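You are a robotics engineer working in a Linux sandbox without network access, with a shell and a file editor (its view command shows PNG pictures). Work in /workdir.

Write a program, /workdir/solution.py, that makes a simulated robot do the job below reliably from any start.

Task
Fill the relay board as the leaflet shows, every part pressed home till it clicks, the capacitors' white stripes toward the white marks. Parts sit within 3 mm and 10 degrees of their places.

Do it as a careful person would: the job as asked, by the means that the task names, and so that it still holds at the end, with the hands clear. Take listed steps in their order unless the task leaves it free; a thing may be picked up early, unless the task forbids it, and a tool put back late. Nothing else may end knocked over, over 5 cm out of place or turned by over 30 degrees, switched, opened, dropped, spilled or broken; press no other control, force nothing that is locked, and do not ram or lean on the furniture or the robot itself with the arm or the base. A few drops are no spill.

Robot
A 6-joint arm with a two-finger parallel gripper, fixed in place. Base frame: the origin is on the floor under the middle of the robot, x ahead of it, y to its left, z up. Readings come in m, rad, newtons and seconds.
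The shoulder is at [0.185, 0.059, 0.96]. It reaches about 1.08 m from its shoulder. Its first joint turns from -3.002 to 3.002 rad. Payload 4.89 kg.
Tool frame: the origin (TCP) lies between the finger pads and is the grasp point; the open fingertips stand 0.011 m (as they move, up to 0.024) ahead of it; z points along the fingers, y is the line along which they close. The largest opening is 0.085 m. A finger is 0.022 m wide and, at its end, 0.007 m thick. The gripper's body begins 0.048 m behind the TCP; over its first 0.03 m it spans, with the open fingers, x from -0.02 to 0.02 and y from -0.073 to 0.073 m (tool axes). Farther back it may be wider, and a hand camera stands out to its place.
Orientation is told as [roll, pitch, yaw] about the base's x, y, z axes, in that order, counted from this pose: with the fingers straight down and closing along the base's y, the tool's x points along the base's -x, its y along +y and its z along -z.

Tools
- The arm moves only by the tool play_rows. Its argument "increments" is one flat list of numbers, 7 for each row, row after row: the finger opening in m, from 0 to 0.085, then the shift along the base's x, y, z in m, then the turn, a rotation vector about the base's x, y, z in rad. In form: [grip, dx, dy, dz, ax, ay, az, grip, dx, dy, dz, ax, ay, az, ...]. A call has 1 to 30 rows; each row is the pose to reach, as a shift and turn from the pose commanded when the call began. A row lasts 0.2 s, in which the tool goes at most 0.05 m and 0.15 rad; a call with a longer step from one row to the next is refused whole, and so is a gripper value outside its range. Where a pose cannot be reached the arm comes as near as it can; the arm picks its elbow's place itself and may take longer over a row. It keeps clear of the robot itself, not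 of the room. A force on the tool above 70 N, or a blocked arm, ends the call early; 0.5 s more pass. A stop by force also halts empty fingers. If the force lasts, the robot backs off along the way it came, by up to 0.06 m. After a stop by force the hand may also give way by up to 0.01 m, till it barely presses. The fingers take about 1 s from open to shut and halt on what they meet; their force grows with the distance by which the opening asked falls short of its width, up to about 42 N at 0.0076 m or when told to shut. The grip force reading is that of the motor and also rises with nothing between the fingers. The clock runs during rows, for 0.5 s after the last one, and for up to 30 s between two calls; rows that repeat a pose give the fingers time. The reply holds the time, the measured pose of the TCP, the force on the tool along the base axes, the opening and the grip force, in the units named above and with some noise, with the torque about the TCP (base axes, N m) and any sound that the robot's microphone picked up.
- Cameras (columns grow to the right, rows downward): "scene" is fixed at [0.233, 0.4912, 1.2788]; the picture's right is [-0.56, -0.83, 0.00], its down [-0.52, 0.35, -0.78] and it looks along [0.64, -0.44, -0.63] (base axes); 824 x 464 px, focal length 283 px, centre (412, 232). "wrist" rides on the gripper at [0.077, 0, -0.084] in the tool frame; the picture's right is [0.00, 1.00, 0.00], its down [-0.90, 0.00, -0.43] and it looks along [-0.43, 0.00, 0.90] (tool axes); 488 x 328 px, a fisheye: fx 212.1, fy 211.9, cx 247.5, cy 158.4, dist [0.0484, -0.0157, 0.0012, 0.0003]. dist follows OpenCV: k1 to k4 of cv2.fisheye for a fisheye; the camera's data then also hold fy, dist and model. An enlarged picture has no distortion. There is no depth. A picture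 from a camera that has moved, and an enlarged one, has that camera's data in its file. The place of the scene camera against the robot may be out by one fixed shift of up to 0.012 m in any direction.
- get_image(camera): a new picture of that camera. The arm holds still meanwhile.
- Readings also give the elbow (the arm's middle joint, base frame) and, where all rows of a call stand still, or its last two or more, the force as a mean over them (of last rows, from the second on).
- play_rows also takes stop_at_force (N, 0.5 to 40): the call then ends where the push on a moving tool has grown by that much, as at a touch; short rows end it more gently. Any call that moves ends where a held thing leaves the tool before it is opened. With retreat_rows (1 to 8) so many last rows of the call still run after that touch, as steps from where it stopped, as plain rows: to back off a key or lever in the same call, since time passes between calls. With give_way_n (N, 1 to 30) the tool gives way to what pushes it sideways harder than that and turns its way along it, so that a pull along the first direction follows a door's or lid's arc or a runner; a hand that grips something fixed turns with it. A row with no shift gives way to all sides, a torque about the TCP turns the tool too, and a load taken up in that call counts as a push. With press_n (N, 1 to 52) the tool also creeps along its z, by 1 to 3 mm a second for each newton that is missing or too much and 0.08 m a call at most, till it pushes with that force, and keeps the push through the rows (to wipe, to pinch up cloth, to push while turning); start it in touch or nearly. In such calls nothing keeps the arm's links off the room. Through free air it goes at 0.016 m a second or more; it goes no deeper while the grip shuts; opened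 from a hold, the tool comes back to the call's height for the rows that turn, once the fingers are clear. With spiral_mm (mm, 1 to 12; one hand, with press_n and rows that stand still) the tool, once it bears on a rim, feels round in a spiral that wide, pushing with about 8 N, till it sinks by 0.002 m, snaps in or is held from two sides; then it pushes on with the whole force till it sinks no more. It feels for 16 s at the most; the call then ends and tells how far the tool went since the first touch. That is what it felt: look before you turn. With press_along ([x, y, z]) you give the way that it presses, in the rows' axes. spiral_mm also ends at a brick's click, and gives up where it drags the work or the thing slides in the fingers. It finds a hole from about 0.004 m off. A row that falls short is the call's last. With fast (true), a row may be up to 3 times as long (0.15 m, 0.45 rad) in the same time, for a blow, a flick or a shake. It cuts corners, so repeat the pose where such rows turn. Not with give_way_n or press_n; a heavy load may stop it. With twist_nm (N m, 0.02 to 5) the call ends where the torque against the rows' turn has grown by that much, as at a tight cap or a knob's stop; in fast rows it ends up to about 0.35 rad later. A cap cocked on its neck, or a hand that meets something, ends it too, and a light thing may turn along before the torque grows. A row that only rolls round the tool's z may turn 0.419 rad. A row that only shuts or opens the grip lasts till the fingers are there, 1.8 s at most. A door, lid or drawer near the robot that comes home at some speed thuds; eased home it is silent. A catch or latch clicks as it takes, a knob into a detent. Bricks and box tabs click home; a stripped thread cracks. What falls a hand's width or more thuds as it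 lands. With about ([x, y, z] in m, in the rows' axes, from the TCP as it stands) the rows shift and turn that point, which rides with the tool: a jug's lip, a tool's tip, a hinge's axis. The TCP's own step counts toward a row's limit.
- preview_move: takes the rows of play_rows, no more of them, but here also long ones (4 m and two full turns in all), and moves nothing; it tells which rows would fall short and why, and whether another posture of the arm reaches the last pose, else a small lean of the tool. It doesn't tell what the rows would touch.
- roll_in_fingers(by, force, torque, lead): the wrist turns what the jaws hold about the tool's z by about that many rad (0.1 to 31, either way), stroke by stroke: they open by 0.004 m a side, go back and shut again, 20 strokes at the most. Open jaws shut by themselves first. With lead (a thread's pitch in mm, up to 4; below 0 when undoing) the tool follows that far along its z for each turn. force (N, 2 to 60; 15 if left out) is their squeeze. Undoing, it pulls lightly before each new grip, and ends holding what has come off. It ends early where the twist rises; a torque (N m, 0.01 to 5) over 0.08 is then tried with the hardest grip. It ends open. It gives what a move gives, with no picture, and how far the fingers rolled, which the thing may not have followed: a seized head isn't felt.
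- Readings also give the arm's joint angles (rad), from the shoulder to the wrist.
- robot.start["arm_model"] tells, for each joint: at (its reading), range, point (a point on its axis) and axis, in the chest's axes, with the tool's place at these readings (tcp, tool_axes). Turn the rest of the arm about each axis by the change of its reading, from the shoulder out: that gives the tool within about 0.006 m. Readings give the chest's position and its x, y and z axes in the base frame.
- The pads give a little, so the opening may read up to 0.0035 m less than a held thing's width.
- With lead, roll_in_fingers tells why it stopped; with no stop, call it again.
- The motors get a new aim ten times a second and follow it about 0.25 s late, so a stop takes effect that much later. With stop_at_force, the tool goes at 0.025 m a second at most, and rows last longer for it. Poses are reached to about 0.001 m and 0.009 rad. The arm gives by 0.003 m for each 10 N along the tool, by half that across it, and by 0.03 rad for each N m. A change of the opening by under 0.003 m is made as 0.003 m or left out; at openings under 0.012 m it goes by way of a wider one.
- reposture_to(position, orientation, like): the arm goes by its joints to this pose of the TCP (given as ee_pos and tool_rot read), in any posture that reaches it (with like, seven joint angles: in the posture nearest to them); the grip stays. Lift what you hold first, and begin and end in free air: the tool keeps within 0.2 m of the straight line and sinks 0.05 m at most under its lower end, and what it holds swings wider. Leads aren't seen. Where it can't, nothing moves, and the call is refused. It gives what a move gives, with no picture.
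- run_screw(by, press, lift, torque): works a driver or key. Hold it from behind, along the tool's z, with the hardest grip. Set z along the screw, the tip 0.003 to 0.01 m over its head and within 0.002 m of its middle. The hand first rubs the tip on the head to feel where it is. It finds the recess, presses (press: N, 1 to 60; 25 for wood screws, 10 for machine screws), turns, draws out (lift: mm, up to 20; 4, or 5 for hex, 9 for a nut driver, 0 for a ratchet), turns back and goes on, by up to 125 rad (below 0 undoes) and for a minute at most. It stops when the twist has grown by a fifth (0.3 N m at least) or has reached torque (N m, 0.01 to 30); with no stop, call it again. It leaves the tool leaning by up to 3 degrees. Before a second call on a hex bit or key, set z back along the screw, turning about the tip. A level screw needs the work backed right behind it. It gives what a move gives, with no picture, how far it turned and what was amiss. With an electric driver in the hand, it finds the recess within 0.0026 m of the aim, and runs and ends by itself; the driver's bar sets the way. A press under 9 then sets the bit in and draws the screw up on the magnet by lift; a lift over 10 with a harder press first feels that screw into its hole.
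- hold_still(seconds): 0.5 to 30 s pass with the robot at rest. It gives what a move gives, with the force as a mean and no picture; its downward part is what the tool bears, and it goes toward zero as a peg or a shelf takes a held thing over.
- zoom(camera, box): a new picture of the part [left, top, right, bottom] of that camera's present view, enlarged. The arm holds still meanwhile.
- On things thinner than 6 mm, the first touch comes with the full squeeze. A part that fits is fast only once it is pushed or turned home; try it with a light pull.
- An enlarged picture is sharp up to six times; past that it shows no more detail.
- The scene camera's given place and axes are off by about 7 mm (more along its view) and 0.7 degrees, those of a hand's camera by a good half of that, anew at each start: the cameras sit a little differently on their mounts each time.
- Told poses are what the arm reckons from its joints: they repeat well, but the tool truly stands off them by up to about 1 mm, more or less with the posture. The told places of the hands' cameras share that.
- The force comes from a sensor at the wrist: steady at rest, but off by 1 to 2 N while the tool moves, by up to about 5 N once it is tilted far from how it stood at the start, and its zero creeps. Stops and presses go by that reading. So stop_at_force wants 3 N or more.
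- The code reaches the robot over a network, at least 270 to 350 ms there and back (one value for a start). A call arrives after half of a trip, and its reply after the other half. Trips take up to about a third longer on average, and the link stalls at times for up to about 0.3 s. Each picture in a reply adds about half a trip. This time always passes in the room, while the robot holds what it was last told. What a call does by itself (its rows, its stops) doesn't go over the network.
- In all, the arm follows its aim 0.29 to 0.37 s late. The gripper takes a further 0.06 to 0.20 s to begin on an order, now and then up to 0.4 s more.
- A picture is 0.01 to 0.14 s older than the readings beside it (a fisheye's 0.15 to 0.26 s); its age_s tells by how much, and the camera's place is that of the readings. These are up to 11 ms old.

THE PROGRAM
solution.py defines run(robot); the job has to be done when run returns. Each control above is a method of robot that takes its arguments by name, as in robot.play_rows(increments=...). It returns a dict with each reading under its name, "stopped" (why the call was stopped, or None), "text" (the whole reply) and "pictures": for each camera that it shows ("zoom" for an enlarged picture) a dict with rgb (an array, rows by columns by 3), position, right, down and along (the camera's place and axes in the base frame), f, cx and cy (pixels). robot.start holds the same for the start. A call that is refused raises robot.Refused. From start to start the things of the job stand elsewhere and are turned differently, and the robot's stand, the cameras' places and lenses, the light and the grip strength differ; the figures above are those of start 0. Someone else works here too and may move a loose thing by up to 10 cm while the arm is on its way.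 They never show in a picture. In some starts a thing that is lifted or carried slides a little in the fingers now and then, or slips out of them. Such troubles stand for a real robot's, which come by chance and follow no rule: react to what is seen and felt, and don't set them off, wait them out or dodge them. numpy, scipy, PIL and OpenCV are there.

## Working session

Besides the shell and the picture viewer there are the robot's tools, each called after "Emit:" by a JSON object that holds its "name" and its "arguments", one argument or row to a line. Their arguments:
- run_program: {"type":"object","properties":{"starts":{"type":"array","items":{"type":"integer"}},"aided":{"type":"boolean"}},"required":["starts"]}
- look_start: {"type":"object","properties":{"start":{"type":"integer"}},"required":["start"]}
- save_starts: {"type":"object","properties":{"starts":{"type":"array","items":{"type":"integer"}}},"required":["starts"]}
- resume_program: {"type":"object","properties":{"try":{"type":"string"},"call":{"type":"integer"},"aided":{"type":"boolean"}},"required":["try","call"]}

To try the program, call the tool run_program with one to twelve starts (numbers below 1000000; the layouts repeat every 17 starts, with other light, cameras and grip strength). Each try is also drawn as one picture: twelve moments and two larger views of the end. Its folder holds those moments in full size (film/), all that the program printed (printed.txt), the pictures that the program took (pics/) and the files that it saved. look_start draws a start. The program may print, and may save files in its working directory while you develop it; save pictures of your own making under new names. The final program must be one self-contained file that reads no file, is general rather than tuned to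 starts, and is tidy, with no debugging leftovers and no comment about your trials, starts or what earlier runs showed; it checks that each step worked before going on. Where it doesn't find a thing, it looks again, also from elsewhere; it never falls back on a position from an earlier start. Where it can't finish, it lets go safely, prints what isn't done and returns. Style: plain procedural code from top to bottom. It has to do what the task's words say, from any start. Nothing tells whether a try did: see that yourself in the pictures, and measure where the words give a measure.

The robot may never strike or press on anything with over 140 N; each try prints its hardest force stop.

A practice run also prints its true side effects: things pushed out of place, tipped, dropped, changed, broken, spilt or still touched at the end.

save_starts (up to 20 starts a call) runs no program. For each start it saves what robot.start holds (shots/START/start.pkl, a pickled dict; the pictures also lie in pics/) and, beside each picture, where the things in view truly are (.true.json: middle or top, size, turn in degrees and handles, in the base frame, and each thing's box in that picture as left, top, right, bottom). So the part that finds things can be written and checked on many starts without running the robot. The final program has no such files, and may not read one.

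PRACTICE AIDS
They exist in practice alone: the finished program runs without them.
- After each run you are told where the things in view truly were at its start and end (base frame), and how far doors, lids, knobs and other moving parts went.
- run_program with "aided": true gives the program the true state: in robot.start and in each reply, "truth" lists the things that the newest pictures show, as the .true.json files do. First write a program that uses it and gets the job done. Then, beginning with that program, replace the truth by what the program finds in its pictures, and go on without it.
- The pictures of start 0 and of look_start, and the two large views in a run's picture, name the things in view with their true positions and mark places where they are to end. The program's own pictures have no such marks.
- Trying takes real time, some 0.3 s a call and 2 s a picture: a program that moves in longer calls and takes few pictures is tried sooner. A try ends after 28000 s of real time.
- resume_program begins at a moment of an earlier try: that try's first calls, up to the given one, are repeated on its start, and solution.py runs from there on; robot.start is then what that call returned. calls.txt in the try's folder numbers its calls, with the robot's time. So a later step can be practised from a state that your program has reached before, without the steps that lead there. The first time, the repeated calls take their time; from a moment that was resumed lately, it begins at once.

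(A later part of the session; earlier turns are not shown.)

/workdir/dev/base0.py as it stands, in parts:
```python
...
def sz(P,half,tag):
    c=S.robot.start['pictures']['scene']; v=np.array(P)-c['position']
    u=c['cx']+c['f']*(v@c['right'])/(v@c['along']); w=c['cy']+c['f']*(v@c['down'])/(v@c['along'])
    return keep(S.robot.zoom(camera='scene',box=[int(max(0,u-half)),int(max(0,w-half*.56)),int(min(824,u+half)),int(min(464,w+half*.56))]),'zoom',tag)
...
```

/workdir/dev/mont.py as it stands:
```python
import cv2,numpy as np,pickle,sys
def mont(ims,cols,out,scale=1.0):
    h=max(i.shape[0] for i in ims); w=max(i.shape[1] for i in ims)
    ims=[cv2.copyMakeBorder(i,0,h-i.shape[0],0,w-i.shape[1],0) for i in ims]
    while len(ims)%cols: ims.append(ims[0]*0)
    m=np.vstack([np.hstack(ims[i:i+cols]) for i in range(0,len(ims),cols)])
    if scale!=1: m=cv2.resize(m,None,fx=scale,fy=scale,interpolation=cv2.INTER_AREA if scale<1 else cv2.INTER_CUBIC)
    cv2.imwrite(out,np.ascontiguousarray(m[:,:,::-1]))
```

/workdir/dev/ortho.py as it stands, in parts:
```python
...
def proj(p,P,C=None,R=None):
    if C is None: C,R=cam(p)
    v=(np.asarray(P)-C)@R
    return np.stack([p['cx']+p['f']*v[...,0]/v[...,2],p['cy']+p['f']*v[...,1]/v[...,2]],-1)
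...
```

Emit:
{"name": "run_program", "arguments": {
  "starts": [0,1,2,3,4,5,6,7,8],
  "aided": true
}}

```text
start 0: the program ran to its end; ended at 30 s after 24 calls; force stops 0; side effects: none; picture: runs/006_start0/film.png
truly, at the start (base frame, m): orange relay middle [0.572, 0.374, 0.751], turned 124.0 degrees; blue relay middle [0.76, 0.286, 0.751], turned 132.0 degrees; blue relay middle [0.714, 0.492, 0.751], turned -43.0 degrees; orange relay middle [0.777, 0.162, 0.754], turned 0.0 degrees; cream timer module middle [0.762, -0.366, 0.748], turned -153.0 degrees; yellow fuse middle [0.621, 0.442, 0.744], turned 110.0 degrees; green fuse middle [0.896, 0.286, 0.744], turned 54.0 degrees; red fuse middle [0.502, 0.46, 0.744], turned 15.0 degrees; blue fuse middle [0.798, 0.236, 0.744], turned 46.0 degrees; clear fuse cover middle [0.531, 0.268, 0.758], turned -98.0 degrees; purple capacitor middle [0.659, -0.402, 0.752], turned -127.0 degrees; purple capacitor middle [0.788, -0.061, 0.752], turned -105.0 degrees; two-way terminal plug middle [0.876, -0.22, 0.747], turned 64.0 degrees; three-way terminal plug middle [0.531, -0.156, 0.747], turned -3.0 degrees; four-way terminal plug middle [0.829, -0.279, 0.747], turned -116.0 degrees; gold heat sink middle [0.797, -0.005, 0.751], turned -4.0 degrees
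truly, at the end (base frame, m): orange relay middle [0.572, 0.374, 0.751], turned 124.0 degrees; blue relay middle [0.76, 0.286, 0.751], turned 132.0 degrees; blue relay middle [0.714, 0.492, 0.751], turned -43.0 degrees; orange relay middle [0.777, 0.162, 0.754], turned 0.0 degrees; cream timer module middle [0.762, -0.366, 0.748], turned -153.0 degrees; yellow fuse middle [0.621, 0.442, 0.744], turned 110.0 degrees; green fuse middle [0.896, 0.286, 0.744], turned 54.0 degrees; red fuse middle [0.502, 0.46, 0.744], turned 15.0 degrees; blue fuse middle [0.798, 0.236, 0.744], turned 46.0 degrees; clear fuse cover middle [0.531, 0.268, 0.758], turned -98.0 degrees; purple capacitor middle [0.659, -0.402, 0.752], turned -127.0 degrees; purple capacitor middle [0.788, -0.061, 0.752], turned -105.0 degrees; two-way terminal plug middle [0.876, -0.22, 0.747], turned 64.0 degrees; three-way terminal plug middle [0.531, -0.156, 0.747], turned -3.0 degrees; four-way terminal plug middle [0.829, -0.279, 0.747], turned -116.0 degrees; gold heat sink middle [0.797, -0.005, 0.751], turned -4.0 degrees
1798192348.5459409 1798192385.5167856

start 1: the program ran to its end; ended at 32 s after 24 calls; force stops 0; side effects: none; picture: runs/006_start1/film.png
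truly, at the start (base frame, m): orange relay middle [0.781, 0.39, 0.751], turned -90.0 degrees; blue relay middle [0.529, 0.196, 0.753], turned 122.0 degrees; blue relay middle [0.837, 0.281, 0.751], turned -3.0 degrees; orange relay middle [0.747, 0.435, 0.751], turned -45.0 degrees; cream timer module middle [0.831, -0.416, 0.748], turned 21.0 degrees; yellow fuse middle [0.604, 0.492, 0.744], turned -17.0 degrees; green fuse middle [0.495, 0.251, 0.744], turned -154.0 degrees; red fuse middle [0.493, 0.356, 0.744], turned -17.0 degrees; blue fuse middle [0.559, 0.357, 0.744], turned -44.0 degrees; clear fuse cover middle [0.775, 0.267, 0.758], turned 86.0 degrees; purple capacitor middle [0.547, -0.17, 0.752], turned 25.0 degrees; purple capacitor middle [0.563, -0.253, 0.752], turned -112.0 degrees; two-way terminal plug middle [0.768, -0.11, 0.749], turned -88.0 degrees; three-way terminal plug middle [0.549, -0.32, 0.747], turned -38.0 degrees; four-way terminal plug middle [0.827, -0.26, 0.747], turned -22.0 degrees; gold heat sink middle [0.761, -0.267, 0.751], turned 152.0 degrees
truly, at the end (base frame, m): orange relay middle [0.781, 0.39, 0.751], turned -90.0 degrees; blue relay middle [0.529, 0.196, 0.753], turned 122.0 degrees; blue relay middle [0.837, 0.281, 0.751], turned -3.0 degrees; orange relay middle [0.747, 0.435, 0.751], turned -45.0 degrees; cream timer module middle [0.831, -0.416, 0.748], turned 21.0 degrees; green fuse middle [0.495, 0.251, 0.744], turned -154.0 degrees; red fuse middle [0.493, 0.356, 0.744], turned -17.0 degrees; blue fuse middle [0.559, 0.357, 0.744], turned -44.0 degrees; clear fuse cover middle [0.775, 0.267, 0.758], turned 86.0 degrees; purple capacitor middle [0.547, -0.17, 0.752], turned 25.0 degrees; purple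 capacitor middle [0.563, -0.253, 0.752], turned -112.0 degrees; two-way terminal plug middle [0.768, -0.11, 0.749], turned -88.0 degrees; three-way terminal plug middle [0.549, -0.32, 0.747], turned -38.0 degrees; four-way terminal plug middle [0.827, -0.26, 0.747], turned -22.0 degrees; gold heat sink middle [0.761, -0.267, 0.751], turned 152.0 degrees; small red knob middle [0.849, -0.331, 0.749], turned 173.0 degrees
1798192351.3653016 1798192389.4347935

start 2: the program ran to its end; ended at 30 s after 24 calls; force stops 0; side effects: none; picture: runs/006_start2/film.png
truly, at the start (base frame, m): orange relay middle [0.724, 0.381, 0.751], turned 119.0 degrees; blue relay middle [0.945, 0.251, 0.751], turned 147.0 degrees; blue relay middle [0.876, 0.339, 0.751], turned 14.0 degrees; orange relay middle [0.77, 0.35, 0.751], turned -79.0 degrees; cream timer module middle [0.807, -0.502, 0.754], turned 9.0 degrees; yellow fuse middle [0.884, 0.262, 0.744], turned 104.0 degrees; green fuse middle [0.635, 0.193, 0.744], turned 85.0 degrees; red fuse middle [0.759, 0.101, 0.745], turned 90.0 degrees; blue fuse middle [0.676, 0.089, 0.749], turned 90.0 degrees; clear fuse cover middle [0.878, 0.154, 0.758], turned -76.0 degrees; purple capacitor middle [0.692, -0.261, 0.753], turned -78.0 degrees; purple capacitor middle [0.747, -0.269, 0.752], turned 77.0 degrees; two-way terminal plug middle [0.811, -0.233, 0.749], turned 176.0 degrees; three-way terminal plug middle [0.895, -0.141, 0.747], turned -158.0 degrees; four-way terminal plug middle [0.64, -0.285, 0.747], turned 158.0 degrees; gold heat sink middle [0.859, -0.28, 0.751], turned -180.0 degrees
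truly, at the end (base frame, m): orange relay middle [0.724, 0.381, 0.751], turned 119.0 degrees; blue relay middle [0.945, 0.251, 0.751], turned 147.0 degrees; blue relay middle [0.876, 0.339, 0.751], turned 14.0 degrees; orange relay middle [0.77, 0.35, 0.751], turned -79.0 degrees; cream timer module middle [0.807, -0.502, 0.754], turned 9.0 degrees; yellow fuse middle [0.884, 0.262, 0.744], turned 104.0 degrees; green fuse middle [0.635, 0.193, 0.744], turned 85.0 degrees; red fuse middle [0.759, 0.101, 0.745], turned 90.0 degrees; blue fuse middle [0.676, 0.089, 0.749], turned 90.0 degrees; clear fuse cover middle [0.878, 0.154, 0.758], turned -76.0 degrees; purple capacitor middle [0.692, -0.261, 0.753], turned -78.0 degrees; purple capacitor middle [0.747, -0.269, 0.752], turned 77.0 degrees; two-way terminal plug middle [0.811, -0.233, 0.749], turned 176.0 degrees; three-way terminal plug middle [0.895, -0.141, 0.747], turned -158.0 degrees; four-way terminal plug middle [0.64, -0.285, 0.747], turned 158.0 degrees; gold heat sink middle [0.859, -0.28, 0.751], turned -180.0 degrees
1798192373.1329257 1798192410.7138565

start 3: the program ran to its end; ended at 32 s after 24 calls; force stops 0; side effects: none; picture: runs/006_start3/film.png
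truly, at the start (base frame, m): orange relay middle [0.472, 0.105, 0.753], turned 163.0 degrees; blue relay middle [0.663, 0.156, 0.751], turned 176.0 degrees; blue relay middle [0.524, 0.265, 0.751], turned 119.0 degrees; orange relay middle [0.548, 0.148, 0.754], turned 90.0 degrees; cream timer module middle [0.448, -0.251, 0.748], turned 77.0 degrees; yellow fuse middle [0.849, 0.232, 0.744], turned -25.0 degrees; green fuse middle [0.739, 0.126, 0.744], turned -157.0 degrees; red fuse middle [0.765, 0.251, 0.744], turned 23.0 degrees; blue fuse middle [0.445, 0.231, 0.744], turned 12.0 degrees; clear fuse cover middle [0.887, 0.322, 0.758], turned -5.0 degrees; purple capacitor middle [0.765, 0.035, 0.753], turned 179.0 degrees; purple capacitor middle [0.497, -0.441, 0.752], turned -89.0 degrees; two-way terminal plug middle [0.718, -0.413, 0.747], turned 110.0 degrees; three-way terminal plug middle [0.574, -0.429, 0.747], turned 98.0 degrees; four-way terminal plug middle [0.57, -0.185, 0.751], turned 35.0 degrees; gold heat sink middle [0.611, -0.513, 0.751], turned 1.0 degrees
truly, at the end (base frame, m): orange relay middle [0.472, 0.105, 0.753], turned 163.0 degrees; blue relay middle [0.663, 0.156, 0.751], turned 176.0 degrees; blue relay middle [0.524, 0.265, 0.751], turned 119.0 degrees; orange relay middle [0.548, 0.148, 0.754], turned 90.0 degrees; cream timer module middle [0.448, -0.251, 0.748], turned 77.0 degrees; yellow fuse middle [0.849, 0.232, 0.744], turned -25.0 degrees; green fuse middle [0.739, 0.126, 0.744], turned -157.0 degrees; red fuse middle [0.765, 0.251, 0.744], turned 23.0 degrees; blue fuse middle [0.445, 0.231, 0.744], turned 12.0 degrees; clear fuse cover middle [0.887, 0.322, 0.758], turned -5.0 degrees; purple capacitor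 middle [0.765, 0.035, 0.753], turned 179.0 degrees; purple capacitor middle [0.497, -0.441, 0.752], turned -89.0 degrees; two-way terminal plug middle [0.718, -0.413, 0.747], turned 110.0 degrees; three-way terminal plug middle [0.574, -0.429, 0.747], turned 98.0 degrees; four-way terminal plug middle [0.57, -0.185, 0.751], turned 35.0 degrees; gold heat sink middle [0.611, -0.513, 0.751], turned 1.0 degrees
1798192351.7081478 1798192389.23435

start 4: the program ran to its end; ended at 27 s after 24 calls; force stops 0; side effects: none; picture: runs/006_start4/film.png
truly, at the start (base frame, m): orange relay middle [0.852, 0.279, 0.751], turned -47.0 degrees; blue relay middle [0.872, 0.222, 0.754], turned 0.0 degrees; blue relay middle [0.682, 0.264, 0.751], turned -70.0 degrees; orange relay middle [0.747, 0.248, 0.754], turned 90.0 degrees; cream timer module middle [0.762, -0.365, 0.748], turned -144.0 degrees; yellow fuse middle [0.945, 0.402, 0.744], turned 43.0 degrees; green fuse middle [0.653, 0.383, 0.744], turned -73.0 degrees; red fuse middle [0.885, 0.478, 0.744], turned 11.0 degrees; blue fuse middle [0.648, 0.478, 0.744], turned -44.0 degrees; clear fuse cover middle [0.971, 0.334, 0.758], turned -176.0 degrees; purple capacitor middle [0.681, -0.264, 0.752], turned 177.0 degrees; purple capacitor middle [0.87, -0.14, 0.752], turned -30.0 degrees; two-way terminal plug middle [0.625, -0.113, 0.747], turned 77.0 degrees; three-way terminal plug middle [0.646, -0.182, 0.747], turned -117.0 degrees; four-way terminal plug middle [0.677, -0.331, 0.747], turned 152.0 degrees; gold heat sink middle [1.003, -0.196, 0.751], turned -45.0 degrees
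truly, at the end (base frame, m): orange relay middle [0.852, 0.279, 0.751], turned -47.0 degrees; blue relay middle [0.872, 0.222, 0.754], turned 0.0 degrees; blue relay middle [0.682, 0.264, 0.751], turned -70.0 degrees; orange relay middle [0.747, 0.248, 0.754], turned 90.0 degrees; cream timer module middle [0.762, -0.365, 0.748], turned -144.0 degrees; yellow fuse middle [0.945, 0.402, 0.744], turned 43.0 degrees; green fuse middle [0.653, 0.383, 0.744], turned -73.0 degrees; red fuse middle [0.885, 0.478, 0.744], turned 11.0 degrees; blue fuse middle [0.648, 0.478, 0.744], turned -44.0 degrees; clear fuse cover middle [0.971, 0.334, 0.758], turned -176.0 degrees; purple capacitor middle [0.681, -0.264, 0.752], turned 177.0 degrees; purple capacitor middle [0.87, -0.14, 0.752], turned -30.0 degrees; two-way terminal plug middle [0.625, -0.113, 0.747], turned 77.0 degrees; three-way terminal plug middle [0.646, -0.182, 0.747], turned -117.0 degrees; four-way terminal plug middle [0.677, -0.331, 0.747], turned 152.0 degrees; gold heat sink middle [1.003, -0.196, 0.751], turned -45.0 degrees
1798192395.4535131 1798192426.6166053

start 5: the program ran to its end; ended at 30 s after 24 calls; force stops 0; side effects: none; picture: runs/006_start5/film.png
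truly, at the start (base frame, m): orange relay middle [0.847, 0.445, 0.751], turned 167.0 degrees; blue relay middle [0.761, 0.486, 0.751], turned -169.0 degrees; blue relay middle [0.68, 0.282, 0.751], turned -92.0 degrees; orange relay middle [0.915, 0.434, 0.751], turned -65.0 degrees; cream timer module middle [0.962, -0.358, 0.748], turned -100.0 degrees; yellow fuse middle [1.035, 0.348, 0.744], turned 43.0 degrees; green fuse middle [0.874, 0.106, 0.746], turned -2.0 degrees; red fuse middle [0.644, 0.343, 0.744], turned 160.0 degrees; blue fuse middle [0.592, 0.417, 0.744], turned 4.0 degrees; clear fuse cover middle [0.88, 0.305, 0.758], turned -123.0 degrees; purple capacitor middle [0.897, -0.021, 0.752], turned 46.0 degrees; purple capacitor middle [0.887, -0.275, 0.752], turned 96.0 degrees; two-way terminal plug middle [0.629, -0.306, 0.747], turned -176.0 degrees; three-way terminal plug middle [0.699, -0.338, 0.747], turned -85.0 degrees; four-way terminal plug middle [0.836, -0.086, 0.749], turned 180.0 degrees; gold heat sink middle [0.909, -0.173, 0.751], turned 5.0 degrees
truly, at the end (base frame, m): orange relay middle [0.847, 0.445, 0.751], turned 167.0 degrees; blue relay middle [0.761, 0.486, 0.751], turned -169.0 degrees; blue relay middle [0.68, 0.282, 0.751], turned -92.0 degrees; orange relay middle [0.915, 0.434, 0.751], turned -65.0 degrees; cream timer module middle [0.962, -0.358, 0.748], turned -100.0 degrees; yellow fuse middle [1.035, 0.348, 0.744], turned 43.0 degrees; green fuse middle [0.874, 0.106, 0.746], turned -2.0 degrees; red fuse middle [0.644, 0.343, 0.744], turned 160.0 degrees; blue fuse middle [0.592, 0.417, 0.744], turned 4.0 degrees; clear fuse cover middle [0.88, 0.305, 0.758], turned -123.0 degrees; purple capacitor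 middle [0.897, -0.021, 0.752], turned 46.0 degrees; purple capacitor middle [0.887, -0.275, 0.752], turned 96.0 degrees; two-way terminal plug middle [0.629, -0.306, 0.747], turned -176.0 degrees; three-way terminal plug middle [0.699, -0.338, 0.747], turned -85.0 degrees; four-way terminal plug middle [0.836, -0.086, 0.749], turned 180.0 degrees; gold heat sink middle [0.909, -0.173, 0.751], turned 5.0 degrees
1798192373.1976802 1798192409.6732826

start 6: the program ran to its end; ended at 31 s after 24 calls; force stops 0; side effects: none; picture: runs/006_start6/film.png
truly, at the start (base frame, m): orange relay middle [0.574, 0.489, 0.751], turned -112.0 degrees; blue relay middle [0.753, 0.456, 0.751], turned 13.0 degrees; blue relay middle [0.802, 0.383, 0.751], turned 160.0 degrees; orange relay middle [0.849, 0.385, 0.751], turned -35.0 degrees; cream timer module middle [0.778, -0.141, 0.748], turned -172.0 degrees; yellow fuse middle [0.533, 0.19, 0.748], turned 180.0 degrees; green fuse middle [0.801, 0.123, 0.744], turned 85.0 degrees; red fuse middle [0.574, 0.561, 0.744], turned 160.0 degrees; blue fuse middle [0.798, 0.244, 0.744], turned -170.0 degrees; purple capacitor middle [0.495, 0.101, 0.753], turned 169.0 degrees; purple capacitor middle [0.849, -0.12, 0.752], turned -23.0 degrees; two-way terminal plug middle [0.691, -0.045, 0.747], turned 110.0 degrees; three-way terminal plug middle [0.761, -0.29, 0.747], turned 158.0 degrees; four-way terminal plug middle [0.859, -0.252, 0.747], turned 144.0 degrees; gold heat sink middle [0.799, 0.057, 0.751], turned 2.0 degrees; small red knob middle [0.497, -0.263, 0.749], turned 11.0 degrees
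truly, at the end (base frame, m): orange relay middle [0.574, 0.489, 0.751], turned -112.0 degrees; blue relay middle [0.753, 0.456, 0.751], turned 13.0 degrees; blue relay middle [0.802, 0.383, 0.751], turned 160.0 degrees; orange relay middle [0.849, 0.385, 0.751], turned -35.0 degrees; cream timer module middle [0.778, -0.141, 0.748], turned -172.0 degrees; yellow fuse middle [0.533, 0.19, 0.748], turned 180.0 degrees; green fuse middle [0.801, 0.123, 0.744], turned 85.0 degrees; blue fuse middle [0.798, 0.244, 0.744], turned -170.0 degrees; clear fuse cover middle [0.968, 0.414, 0.758], turned 20.0 degrees; purple capacitor middle [0.495, 0.101, 0.753], turned 169.0 degrees; purple capacitor middle [0.849, -0.12, 0.752], turned -23.0 degrees; two-way terminal plug middle [0.691, -0.045, 0.747], turned 110.0 degrees; three-way terminal plug middle [0.761, -0.29, 0.747], turned 158.0 degrees; four-way terminal plug middle [0.859, -0.252, 0.747], turned 144.0 degrees; gold heat sink middle [0.799, 0.057, 0.751], turned 2.0 degrees; small red knob middle [0.497, -0.263, 0.749], turned 11.0 degrees
1798192372.4948468 1798192409.479508

start 7: the program ran to its end; ended at 31 s after 24 calls; force stops 0; side effects: none; picture: runs/006_start7/film.png
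truly, at the start (base frame, m): orange relay middle [0.729, -0.006, 0.753], turned 0.0 degrees; blue relay middle [0.707, 0.173, 0.751], turned 119.0 degrees; blue relay middle [0.739, 0.416, 0.751], turned -118.0 degrees; orange relay middle [0.655, 0.146, 0.757], turned 135.0 degrees; cream timer module middle [0.585, -0.484, 0.748], turned 141.0 degrees; yellow fuse middle [0.743, 0.248, 0.744], turned -19.0 degrees; green fuse middle [0.751, 0.079, 0.744], turned -42.0 degrees; red fuse middle [0.433, 0.089, 0.744], turned -47.0 degrees; blue fuse middle [0.793, 0.383, 0.744], turned -26.0 degrees; clear fuse cover middle [0.477, 0.24, 0.758], turned -107.0 degrees; purple capacitor middle [0.484, -0.292, 0.752], turned 170.0 degrees; purple capacitor middle [0.799, -0.41, 0.752], turned -68.0 degrees; two-way terminal plug middle [0.779, -0.334, 0.747], turned 116.0 degrees; three-way terminal plug middle [0.534, -0.203, 0.747], turned -154.0 degrees; four-way terminal plug middle [0.701, -0.412, 0.747], turned 2.0 degrees; gold heat sink middle [0.728, -0.209, 0.751], turned 164.0 degrees
truly, at the end (base frame, m): orange relay middle [0.729, -0.006, 0.753], turned 0.0 degrees; blue relay middle [0.707, 0.173, 0.751], turned 119.0 degrees; blue relay middle [0.739, 0.416, 0.751], turned -118.0 degrees; orange relay middle [0.655, 0.146, 0.757], turned 135.0 degrees; cream timer module middle [0.585, -0.484, 0.748], turned 141.0 degrees; yellow fuse middle [0.743, 0.248, 0.744], turned -19.0 degrees; green fuse middle [0.751, 0.079, 0.744], turned -42.0 degrees; red fuse middle [0.433, 0.089, 0.744], turned -47.0 degrees; blue fuse middle [0.793, 0.383, 0.744], turned -26.0 degrees; clear fuse cover middle [0.477, 0.24, 0.758], turned -107.0 degrees; purple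 capacitor middle [0.484, -0.292, 0.752], turned 170.0 degrees; purple capacitor middle [0.799, -0.41, 0.752], turned -68.0 degrees; two-way terminal plug middle [0.779, -0.334, 0.747], turned 116.0 degrees; three-way terminal plug middle [0.534, -0.203, 0.747], turned -154.0 degrees; four-way terminal plug middle [0.701, -0.412, 0.747], turned 2.0 degrees; gold heat sink middle [0.728, -0.209, 0.751], turned 164.0 degrees
1798192372.6977344 1798192409.2494895

start 8: the program ran to its end; ended at 30 s after 24 calls; force stops 0; side effects: none; picture: runs/006_start8/film.png
truly, at the start (base frame, m): orange relay middle [0.639, 0.341, 0.751], turned -138.0 degrees; blue relay middle [0.586, 0.322, 0.751], turned 76.0 degrees; blue relay middle [0.594, 0.184, 0.751], turned 133.0 degrees; orange relay middle [0.755, 0.363, 0.751], turned 159.0 degrees; cream timer module middle [0.594, -0.299, 0.748], turned -155.0 degrees; yellow fuse middle [0.615, 0.117, 0.744], turned -172.0 degrees; green fuse middle [0.753, 0.085, 0.75], turned 90.0 degrees; red fuse middle [0.616, 0.261, 0.744], turned -95.0 degrees; blue fuse middle [0.807, 0.128, 0.744], turned 129.0 degrees; clear fuse cover middle [0.859, 0.202, 0.758], turned -33.0 degrees; purple capacitor middle [0.744, -0.53, 0.752], turned 2.0 degrees; purple capacitor middle [0.837, -0.284, 0.752], turned -21.0 degrees; two-way terminal plug middle [0.814, -0.352, 0.747], turned 16.0 degrees; three-way terminal plug middle [0.828, -0.218, 0.747], turned 6.0 degrees; four-way terminal plug middle [0.631, -0.386, 0.747], turned -44.0 degrees; gold heat sink middle [0.849, -0.049, 0.751], turned -165.0 degrees
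truly, at the end (base frame, m): orange relay middle [0.639, 0.341, 0.751], turned -138.0 degrees; blue relay middle [0.586, 0.322, 0.751], turned 76.0 degrees; blue relay middle [0.594, 0.184, 0.751], turned 133.0 degrees; orange relay middle [0.755, 0.363, 0.751], turned 159.0 degrees; cream timer module middle [0.594, -0.299, 0.748], turned -155.0 degrees; yellow fuse middle [0.615, 0.117, 0.744], turned -172.0 degrees; green fuse middle [0.753, 0.085, 0.75], turned 90.0 degrees; red fuse middle [0.616, 0.261, 0.744], turned -95.0 degrees; blue fuse middle [0.807, 0.128, 0.744], turned 129.0 degrees; clear fuse cover middle [0.859, 0.202, 0.758], turned -33.0 degrees; purple capacitor middle [0.744, -0.53, 0.752], turned 2.0 degrees; purple capacitor middle [0.837, -0.284, 0.752], turned -21.0 degrees; two-way terminal plug middle [0.814, -0.352, 0.747], turned 16.0 degrees; three-way terminal plug middle [0.828, -0.218, 0.747], turned 6.0 degrees; four-way terminal plug middle [0.631, -0.386, 0.747], turned -44.0 degrees; gold heat sink middle [0.849, -0.049, 0.751], turned -165.0 degrees
1798192351.0403788 1798192387.2040317
```

Emit:
{"name": "run_program", "arguments": {
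  "starts": [9,10,11,12,13,14,15,16],
  "aided": true
}}

```text
start 9: the program ran to its end; ended at 31 s after 24 calls; force stops 0; side effects: none; picture: runs/007_start9/film.png
truly, at the start (base frame, m): orange relay middle [0.715, 0.254, 0.751], turned 165.0 degrees; blue relay middle [0.629, 0.456, 0.751], turned 85.0 degrees; blue relay middle [0.823, 0.37, 0.751], turned -25.0 degrees; orange relay middle [0.847, 0.095, 0.751], turned -171.0 degrees; cream timer module middle [0.887, -0.343, 0.748], turned 30.0 degrees; yellow fuse middle [0.553, 0.414, 0.744], turned 104.0 degrees; green fuse middle [0.589, 0.236, 0.749], turned 180.0 degrees; red fuse middle [0.577, 0.49, 0.744], turned -111.0 degrees; blue fuse middle [0.835, 0.259, 0.744], turned -84.0 degrees; clear fuse cover middle [0.921, 0.452, 0.758], turned 156.0 degrees; purple capacitor middle [0.874, 0.024, 0.752], turned 168.0 degrees; purple capacitor middle [0.59, -0.154, 0.752], turned 3.0 degrees; two-way terminal plug middle [0.713, -0.08, 0.751], turned 88.0 degrees; three-way terminal plug middle [0.608, -0.282, 0.747], turned -10.0 degrees; four-way terminal plug middle [0.637, -0.367, 0.747], turned -46.0 degrees; gold heat sink middle [0.891, -0.202, 0.751], turned -159.0 degrees
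truly, at the end (base frame, m): orange relay middle [0.715, 0.254, 0.751], turned 165.0 degrees; blue relay middle [0.629, 0.456, 0.751], turned 85.0 degrees; blue relay middle [0.823, 0.37, 0.751], turned -25.0 degrees; orange relay middle [0.847, 0.095, 0.751], turned -171.0 degrees; cream timer module middle [0.887, -0.343, 0.748], turned 30.0 degrees; yellow fuse middle [0.553, 0.414, 0.744], turned 104.0 degrees; green fuse middle [0.589, 0.236, 0.749], turned 180.0 degrees; red fuse middle [0.577, 0.49, 0.744], turned -111.0 degrees; blue fuse middle [0.835, 0.259, 0.744], turned -84.0 degrees; clear fuse cover middle [0.921, 0.452, 0.758], turned 156.0 degrees; purple capacitor middle [0.874, 0.024, 0.752], turned 168.0 degrees; purple capacitor middle [0.59, -0.154, 0.752], turned 3.0 degrees; two-way terminal plug middle [0.713, -0.08, 0.751], turned 88.0 degrees; three-way terminal plug middle [0.608, -0.282, 0.747], turned -10.0 degrees; four-way terminal plug middle [0.637, -0.367, 0.747], turned -46.0 degrees; gold heat sink middle [0.891, -0.202, 0.751], turned -159.0 degrees
1798192476.9606624 1798192515.802331

start 10: the program ran to its end; ended at 31 s after 24 calls; force stops 0; side effects: none; picture: runs/007_start10/film.png
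truly, at the start (base frame, m): orange relay middle [0.524, 0.446, 0.751], turned 157.0 degrees; blue relay middle [0.479, 0.39, 0.751], turned 148.0 degrees; blue relay middle [0.713, 0.472, 0.751], turned 168.0 degrees; orange relay middle [0.563, 0.511, 0.751], turned -141.0 degrees; cream timer module middle [0.76, -0.365, 0.748], turned 116.0 degrees; yellow fuse middle [0.723, 0.244, 0.747], turned 0.0 degrees; green fuse middle [0.664, 0.242, 0.748], turned 90.0 degrees; red fuse middle [0.48, 0.312, 0.744], turned 50.0 degrees; blue fuse middle [0.878, 0.343, 0.744], turned 156.0 degrees; clear fuse cover middle [0.752, 0.371, 0.758], turned 177.0 degrees; purple capacitor middle [0.526, -0.165, 0.752], turned -177.0 degrees; purple capacitor middle [0.498, -0.138, 0.752], turned 77.0 degrees; two-way terminal plug middle [0.739, -0.047, 0.747], turned 172.0 degrees; three-way terminal plug middle [0.79, -0.208, 0.747], turned -22.0 degrees; four-way terminal plug middle [0.759, -0.274, 0.747], turned -73.0 degrees; gold heat sink middle [0.502, -0.312, 0.751], turned -37.0 degrees
truly, at the end (base frame, m): orange relay middle [0.524, 0.446, 0.751], turned 157.0 degrees; blue relay middle [0.479, 0.39, 0.751], turned 148.0 degrees; blue relay middle [0.713, 0.472, 0.751], turned 168.0 degrees; orange relay middle [0.563, 0.511, 0.751], turned -141.0 degrees; cream timer module middle [0.76, -0.365, 0.748], turned 116.0 degrees; yellow fuse middle [0.723, 0.244, 0.747], turned 0.0 degrees; green fuse middle [0.664, 0.242, 0.748], turned 90.0 degrees; red fuse middle [0.48, 0.312, 0.744], turned 50.0 degrees; blue fuse middle [0.878, 0.343, 0.744], turned 156.0 degrees; clear fuse cover middle [0.752, 0.371, 0.758], turned 177.0 degrees; purple capacitor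 middle [0.526, -0.165, 0.752], turned -177.0 degrees; purple capacitor middle [0.498, -0.138, 0.752], turned 77.0 degrees; two-way terminal plug middle [0.739, -0.047, 0.747], turned 172.0 degrees; three-way terminal plug middle [0.79, -0.208, 0.747], turned -22.0 degrees; four-way terminal plug middle [0.759, -0.274, 0.747], turned -73.0 degrees; gold heat sink middle [0.502, -0.312, 0.751], turned -37.0 degrees
1798192497.7009459 1798192533.5181766

start 11: the program ran to its end; ended at 31 s after 24 calls; force stops 0; side effects: none; picture: runs/007_start11/film.png
truly, at the start (base frame, m): orange relay middle [0.756, 0.407, 0.751], turned -87.0 degrees; blue relay middle [0.801, 0.371, 0.751], turned 2.0 degrees; blue relay middle [0.598, 0.501, 0.751], turned -24.0 degrees; orange relay middle [0.787, 0.27, 0.751], turned -98.0 degrees; cream timer module middle [0.622, -0.369, 0.748], turned 60.0 degrees; yellow fuse middle [0.504, 0.431, 0.744], turned 169.0 degrees; green fuse middle [0.535, 0.288, 0.744], turned -15.0 degrees; red fuse middle [0.52, 0.375, 0.744], turned -25.0 degrees; blue fuse middle [0.802, 0.125, 0.744], turned 12.0 degrees; clear fuse cover middle [0.905, 0.388, 0.758], turned 78.0 degrees; purple capacitor middle [0.817, 0.077, 0.752], turned -152.0 degrees; purple capacitor middle [0.806, -0.192, 0.752], turned -72.0 degrees; two-way terminal plug middle [0.538, -0.137, 0.747], turned 8.0 degrees; three-way terminal plug middle [0.87, -0.181, 0.747], turned 153.0 degrees; four-way terminal plug middle [0.532, -0.321, 0.747], turned 59.0 degrees; gold heat sink middle [0.79, -0.129, 0.751], turned 71.0 degrees
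truly, at the end (base frame, m): orange relay middle [0.756, 0.407, 0.751], turned -87.0 degrees; blue relay middle [0.801, 0.371, 0.751], turned 2.0 degrees; blue relay middle [0.598, 0.501, 0.751], turned -24.0 degrees; orange relay middle [0.787, 0.27, 0.751], turned -98.0 degrees; cream timer module middle [0.622, -0.369, 0.748], turned 60.0 degrees; yellow fuse middle [0.504, 0.431, 0.744], turned 169.0 degrees; green fuse middle [0.535, 0.288, 0.744], turned -15.0 degrees; red fuse middle [0.52, 0.375, 0.744], turned -25.0 degrees; blue fuse middle [0.802, 0.125, 0.744], turned 12.0 degrees; clear fuse cover middle [0.905, 0.388, 0.758], turned 78.0 degrees; purple capacitor middle [0.817, 0.077, 0.752], turned -152.0 degrees; purple capacitor middle [0.806, -0.192, 0.752], turned -72.0 degrees; two-way terminal plug middle [0.538, -0.137, 0.747], turned 8.0 degrees; three-way terminal plug middle [0.87, -0.181, 0.747], turned 153.0 degrees; four-way terminal plug middle [0.532, -0.321, 0.747], turned 59.0 degrees; gold heat sink middle [0.79, -0.129, 0.751], turned 71.0 degrees
1798192474.4164686 1798192512.6142573

start 12: the program ran to its end; ended at 31 s after 24 calls; force stops 0; side effects: none; picture: runs/007_start12/film.png
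truly, at the start (base frame, m): orange relay middle [0.753, 0.472, 0.751], turned 145.0 degrees; blue relay middle [0.6, 0.301, 0.751], turned 60.0 degrees; blue relay middle [0.899, 0.096, 0.751], turned 66.0 degrees; orange relay middle [0.822, 0.456, 0.751], turned -106.0 degrees; cream timer module middle [0.792, -0.397, 0.748], turned 68.0 degrees; yellow fuse middle [0.651, 0.385, 0.744], turned -141.0 degrees; green fuse middle [0.857, 0.265, 0.744], turned 78.0 degrees; red fuse middle [0.593, 0.267, 0.744], turned 81.0 degrees; blue fuse middle [0.901, 0.156, 0.744], turned -80.0 degrees; clear fuse cover middle [0.929, 0.32, 0.758], turned -67.0 degrees; purple capacitor middle [0.621, 0.076, 0.753], turned -164.0 degrees; purple capacitor middle [0.957, -0.353, 0.752], turned 1.0 degrees; two-way terminal plug middle [0.877, -0.123, 0.747], turned -53.0 degrees; three-way terminal plug middle [0.878, -0.399, 0.747], turned 96.0 degrees; four-way terminal plug middle [0.666, -0.168, 0.747], turned 176.0 degrees; gold heat sink middle [0.894, -0.208, 0.751], turned -179.0 degrees
truly, at the end (base frame, m): orange relay middle [0.753, 0.472, 0.751], turned 145.0 degrees; blue relay middle [0.6, 0.301, 0.751], turned 60.0 degrees; blue relay middle [0.899, 0.096, 0.751], turned 66.0 degrees; orange relay middle [0.822, 0.456, 0.751], turned -106.0 degrees; cream timer module middle [0.792, -0.397, 0.748], turned 68.0 degrees; yellow fuse middle [0.651, 0.385, 0.744], turned -141.0 degrees; green fuse middle [0.857, 0.265, 0.744], turned 78.0 degrees; red fuse middle [0.593, 0.267, 0.744], turned 81.0 degrees; blue fuse middle [0.901, 0.156, 0.744], turned -80.0 degrees; clear fuse cover middle [0.929, 0.32, 0.758], turned -67.0 degrees; purple capacitor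 middle [0.621, 0.076, 0.753], turned -164.0 degrees; purple capacitor middle [0.957, -0.353, 0.752], turned 1.0 degrees; two-way terminal plug middle [0.877, -0.123, 0.747], turned -53.0 degrees; three-way terminal plug middle [0.878, -0.399, 0.747], turned 96.0 degrees; four-way terminal plug middle [0.666, -0.168, 0.747], turned 176.0 degrees; gold heat sink middle [0.894, -0.208, 0.751], turned -179.0 degrees
1798192499.7573786 1798192535.786551

start 13: the program ran to its end; ended at 29 s after 24 calls; force stops 0; side effects: none; picture: runs/007_start13/film.png
truly, at the start (base frame, m): orange relay middle [0.719, 0.248, 0.754], turned 90.0 degrees; blue relay middle [0.746, 0.447, 0.751], turned 39.0 degrees; blue relay middle [0.632, 0.5, 0.751], turned 26.0 degrees; orange relay middle [0.769, 0.153, 0.755], turned 0.0 degrees; cream timer module middle [0.531, -0.237, 0.748], turned 110.0 degrees; yellow fuse middle [0.595, 0.235, 0.75], turned 90.0 degrees; green fuse middle [0.501, 0.279, 0.744], turned -104.0 degrees; red fuse middle [0.862, 0.361, 0.744], turned -164.0 degrees; blue fuse middle [0.528, 0.213, 0.745], turned -179.0 degrees; clear fuse cover middle [0.772, 0.338, 0.758], turned 93.0 degrees; purple capacitor middle [0.779, 0.053, 0.752], turned 94.0 degrees; purple capacitor middle [0.874, -0.223, 0.752], turned -121.0 degrees; two-way terminal plug middle [0.808, -0.15, 0.747], turned -179.0 degrees; three-way terminal plug middle [0.659, -0.335, 0.747], turned -14.0 degrees; four-way terminal plug middle [0.574, -0.275, 0.747], turned 116.0 degrees; gold heat sink middle [0.798, -0.07, 0.751], turned 174.0 degrees
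truly, at the end (base frame, m): orange relay middle [0.719, 0.248, 0.754], turned 90.0 degrees; blue relay middle [0.746, 0.447, 0.751], turned 39.0 degrees; blue relay middle [0.632, 0.5, 0.751], turned 26.0 degrees; orange relay middle [0.769, 0.153, 0.755], turned 0.0 degrees; cream timer module middle [0.531, -0.237, 0.748], turned 110.0 degrees; green fuse middle [0.501, 0.279, 0.744], turned -104.0 degrees; red fuse middle [0.862, 0.361, 0.744], turned -164.0 degrees; blue fuse middle [0.528, 0.213, 0.745], turned -179.0 degrees; clear fuse cover middle [0.772, 0.338, 0.758], turned 93.0 degrees; purple capacitor middle [0.779, 0.053, 0.752], turned 94.0 degrees; purple capacitor middle [0.874, -0.223, 0.752], turned -121.0 degrees; two-way terminal plug middle [0.808, -0.15, 0.747], turned -179.0 degrees; three-way terminal plug middle [0.659, -0.335, 0.747], turned -14.0 degrees; four-way terminal plug middle [0.574, -0.275, 0.747], turned 116.0 degrees; gold heat sink middle [0.798, -0.07, 0.751], turned 174.0 degrees; small red knob middle [0.808, -0.331, 0.749], turned 10.0 degrees
1798192501.2277136 1798192535.0034335

start 14: the program ran to its end; ended at 31 s after 24 calls; force stops 0; side effects: none; picture: runs/007_start14/film.png
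truly, at the start (base frame, m): orange relay middle [0.899, 0.221, 0.751], turned -109.0 degrees; blue relay middle [0.833, 0.248, 0.754], turned 90.0 degrees; blue relay middle [0.683, 0.282, 0.751], turned 123.0 degrees; orange relay middle [0.631, 0.179, 0.754], turned -180.0 degrees; cream timer module middle [0.85, -0.082, 0.753], turned 4.0 degrees; yellow fuse middle [0.621, 0.363, 0.744], turned 63.0 degrees; green fuse middle [0.718, 0.524, 0.744], turned -19.0 degrees; red fuse middle [0.593, 0.281, 0.744], turned 24.0 degrees; blue fuse middle [0.633, 0.117, 0.748], turned 180.0 degrees; clear fuse cover middle [0.917, 0.354, 0.758], turned -163.0 degrees; purple capacitor middle [0.64, -0.131, 0.752], turned -21.0 degrees; purple capacitor middle [0.949, -0.256, 0.752], turned -40.0 degrees; two-way terminal plug middle [0.638, -0.261, 0.747], turned -115.0 degrees; three-way terminal plug middle [0.763, -0.361, 0.747], turned 66.0 degrees; four-way terminal plug middle [0.89, -0.219, 0.747], turned -105.0 degrees; gold heat sink middle [0.665, -0.382, 0.751], turned -92.0 degrees
truly, at the end (base frame, m): orange relay middle [0.899, 0.221, 0.751], turned -109.0 degrees; blue relay middle [0.833, 0.248, 0.754], turned 90.0 degrees; blue relay middle [0.683, 0.282, 0.751], turned 123.0 degrees; orange relay middle [0.631, 0.179, 0.754], turned -180.0 degrees; cream timer module middle [0.85, -0.082, 0.753], turned 4.0 degrees; yellow fuse middle [0.621, 0.363, 0.744], turned 63.0 degrees; green fuse middle [0.718, 0.524, 0.744], turned -19.0 degrees; red fuse middle [0.593, 0.281, 0.744], turned 24.0 degrees; blue fuse middle [0.633, 0.117, 0.748], turned 180.0 degrees; clear fuse cover middle [0.917, 0.354, 0.758], turned -163.0 degrees; purple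 capacitor middle [0.64, -0.131, 0.752], turned -21.0 degrees; purple capacitor middle [0.949, -0.256, 0.752], turned -40.0 degrees; two-way terminal plug middle [0.638, -0.261, 0.747], turned -115.0 degrees; three-way terminal plug middle [0.763, -0.361, 0.747], turned 66.0 degrees; four-way terminal plug middle [0.89, -0.219, 0.747], turned -105.0 degrees; gold heat sink middle [0.665, -0.382, 0.751], turned -92.0 degrees
1798192477.161038 1798192517.426909

start 15: the program ran to its end; ended at 31 s after 24 calls; force stops 0; side effects: none; picture: runs/007_start15/film.png
truly, at the start (base frame, m): orange relay middle [0.783, 0.201, 0.751], turned 40.0 degrees; blue relay middle [0.551, 0.264, 0.751], turned -60.0 degrees; blue relay middle [0.745, 0.27, 0.751], turned 97.0 degrees; orange relay middle [0.672, 0.518, 0.751], turned 2.0 degrees; cream timer module middle [0.78, -0.137, 0.748], turned 162.0 degrees; yellow fuse middle [0.876, 0.335, 0.744], turned -12.0 degrees; green fuse middle [0.909, 0.412, 0.744], turned 18.0 degrees; red fuse middle [0.761, 0.532, 0.744], turned -96.0 degrees; blue fuse middle [0.569, 0.529, 0.744], turned 151.0 degrees; clear fuse cover middle [0.791, 0.357, 0.758], turned 83.0 degrees; purple capacitor middle [0.828, -0.345, 0.752], turned 147.0 degrees; purple capacitor middle [0.586, -0.347, 0.752], turned 117.0 degrees; two-way terminal plug middle [0.821, -0.238, 0.747], turned 0.0 degrees; three-way terminal plug middle [0.785, -0.35, 0.747], turned -15.0 degrees; four-way terminal plug middle [0.763, -0.184, 0.747], turned -152.0 degrees; gold heat sink middle [0.503, -0.316, 0.751], turned -61.0 degrees
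truly, at the end (base frame, m): orange relay middle [0.783, 0.201, 0.751], turned 40.0 degrees; blue relay middle [0.551, 0.264, 0.751], turned -60.0 degrees; blue relay middle [0.745, 0.27, 0.751], turned 97.0 degrees; orange relay middle [0.672, 0.518, 0.751], turned 2.0 degrees; cream timer module middle [0.78, -0.137, 0.748], turned 162.0 degrees; yellow fuse middle [0.876, 0.335, 0.744], turned -12.0 degrees; green fuse middle [0.909, 0.412, 0.744], turned 18.0 degrees; red fuse middle [0.761, 0.532, 0.744], turned -96.0 degrees; blue fuse middle [0.569, 0.529, 0.744], turned 151.0 degrees; clear fuse cover middle [0.791, 0.357, 0.758], turned 83.0 degrees; purple capacitor middle [0.828, -0.345, 0.752], turned 147.0 degrees; purple capacitor middle [0.586, -0.347, 0.752], turned 117.0 degrees; two-way terminal plug middle [0.821, -0.238, 0.747], turned 0.0 degrees; three-way terminal plug middle [0.785, -0.35, 0.747], turned -15.0 degrees; four-way terminal plug middle [0.763, -0.184, 0.747], turned -152.0 degrees; gold heat sink middle [0.503, -0.316, 0.751], turned -61.0 degrees
1798192476.0323281 1798192514.715399

start 16: the program ran to its end; ended at 30 s after 24 calls; force stops 0; side effects: none; picture: runs/007_start16/film.png
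truly, at the start (base frame, m): orange relay middle [0.852, 0.248, 0.751], turned -155.0 degrees; blue relay middle [0.798, 0.013, 0.751], turned -3.0 degrees; blue relay middle [0.795, 0.289, 0.751], turned 126.0 degrees; orange relay middle [0.787, 0.127, 0.751], turned -31.0 degrees; cream timer module middle [0.68, -0.505, 0.748], turned -156.0 degrees; yellow fuse middle [0.483, 0.344, 0.744], turned 69.0 degrees; green fuse middle [0.675, 0.103, 0.747], turned 90.0 degrees; red fuse middle [0.553, 0.175, 0.744], turned -54.0 degrees; blue fuse middle [0.534, -0.133, 0.748], turned -180.0 degrees; clear fuse cover middle [0.711, 0.388, 0.758], turned -4.0 degrees; purple capacitor middle [0.569, -0.516, 0.752], turned 151.0 degrees; purple capacitor middle [0.661, -0.454, 0.752], turned -22.0 degrees; two-way terminal plug middle [0.543, -0.445, 0.747], turned 119.0 degrees; three-way terminal plug middle [0.807, -0.098, 0.747], turned 160.0 degrees; four-way terminal plug middle [0.806, -0.231, 0.747], turned -61.0 degrees; gold heat sink middle [0.531, -0.368, 0.751], turned 13.0 degrees
truly, at the end (base frame, m): orange relay middle [0.852, 0.248, 0.751], turned -155.0 degrees; blue relay middle [0.798, 0.013, 0.751], turned -3.0 degrees; blue relay middle [0.795, 0.289, 0.751], turned 126.0 degrees; orange relay middle [0.787, 0.127, 0.751], turned -31.0 degrees; cream timer module middle [0.68, -0.505, 0.748], turned -156.0 degrees; yellow fuse middle [0.483, 0.344, 0.744], turned 69.0 degrees; green fuse middle [0.675, 0.103, 0.747], turned 90.0 degrees; red fuse middle [0.553, 0.175, 0.744], turned -54.0 degrees; blue fuse middle [0.534, -0.133, 0.748], turned -180.0 degrees; clear fuse cover middle [0.711, 0.388, 0.758], turned -4.0 degrees; purple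 capacitor middle [0.569, -0.516, 0.752], turned 151.0 degrees; purple capacitor middle [0.661, -0.454, 0.752], turned -22.0 degrees; two-way terminal plug middle [0.543, -0.445, 0.747], turned 119.0 degrees; three-way terminal plug middle [0.807, -0.098, 0.747], turned 160.0 degrees; four-way terminal plug middle [0.806, -0.231, 0.747], turned -61.0 degrees; gold heat sink middle [0.531, -0.368, 0.751], turned 13.0 degrees
1798192497.767447 1798192532.3184285
```

```bash
cd /workdir; cat > dev/mosaic.py <<'E'
import sys; sys.path.insert(0,'dev')
from mont import *; from ortho import *
import glob
def load(s): return pickle.load(open(glob.glob(f'runs/00[67]_start{s}/log.pkl')[0],'rb'))
def mosaic(L,res=0.00135):
    best=None
    O=[0.76,0.02,0.748];w,h=1.30,0.76
    u=(np.arange(int(w/res))+.5)*res-w/2; v=h/2-(np.arange(int(h/res))+.5)*res
    P=np.array(O)+u[None,:,None]*np.array([0,-1,0])+v[:,None,None]*np.array([1,0,0])
    out=np.zeros(P.shape,np.uint8); bd=np.full(P.shape[:2],9.)
    for p in L:
        if p['tag']!='tile': continue
        m=proj(p,P).astype(np.float32)
        ok=(m[...,0]>2)&(m[...,0]<485)&(m[...,1]>2)&(m[...,1]<470)
        d=np.linalg.norm((P-p['position']-[0.06,0,0])[...,:2],axis=-1); d[~ok]=9
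        im=cv2.remap(p['rgb'],m[...,0],m[...,1],cv2.INTER_LINEAR)
        k=d<bd; out[k]=im[k]; bd[k]=d[k]
    return out
if __name__=='__main__':
    ims=[]
    for s in range(17):
        im=mosaic(load(s)); cv2.putText(im,str(s),(10,40),0,1.2,(255,255,0),2); ims.append(im)
    mont(ims[:6],2,'v/a.png');mont(ims[6:12],2,'v/b.png');mont(ims[12:],2,'v/c.png')
E
python3 dev/mosaic.py; tail -qn1 runs/007*/printed.txt
```

```text
1798192497.7009459 1798192533.5181766
1798192474.4164686 1798192512.6142573
1798192499.7573786 1798192535.786551
1798192501.2277136 1798192535.0034335
1798192477.161038 1798192517.426909
1798192476.0323281 1798192514.715399
1798192497.767447 1798192532.3184285
1798192476.9606624 1798192515.802331
```

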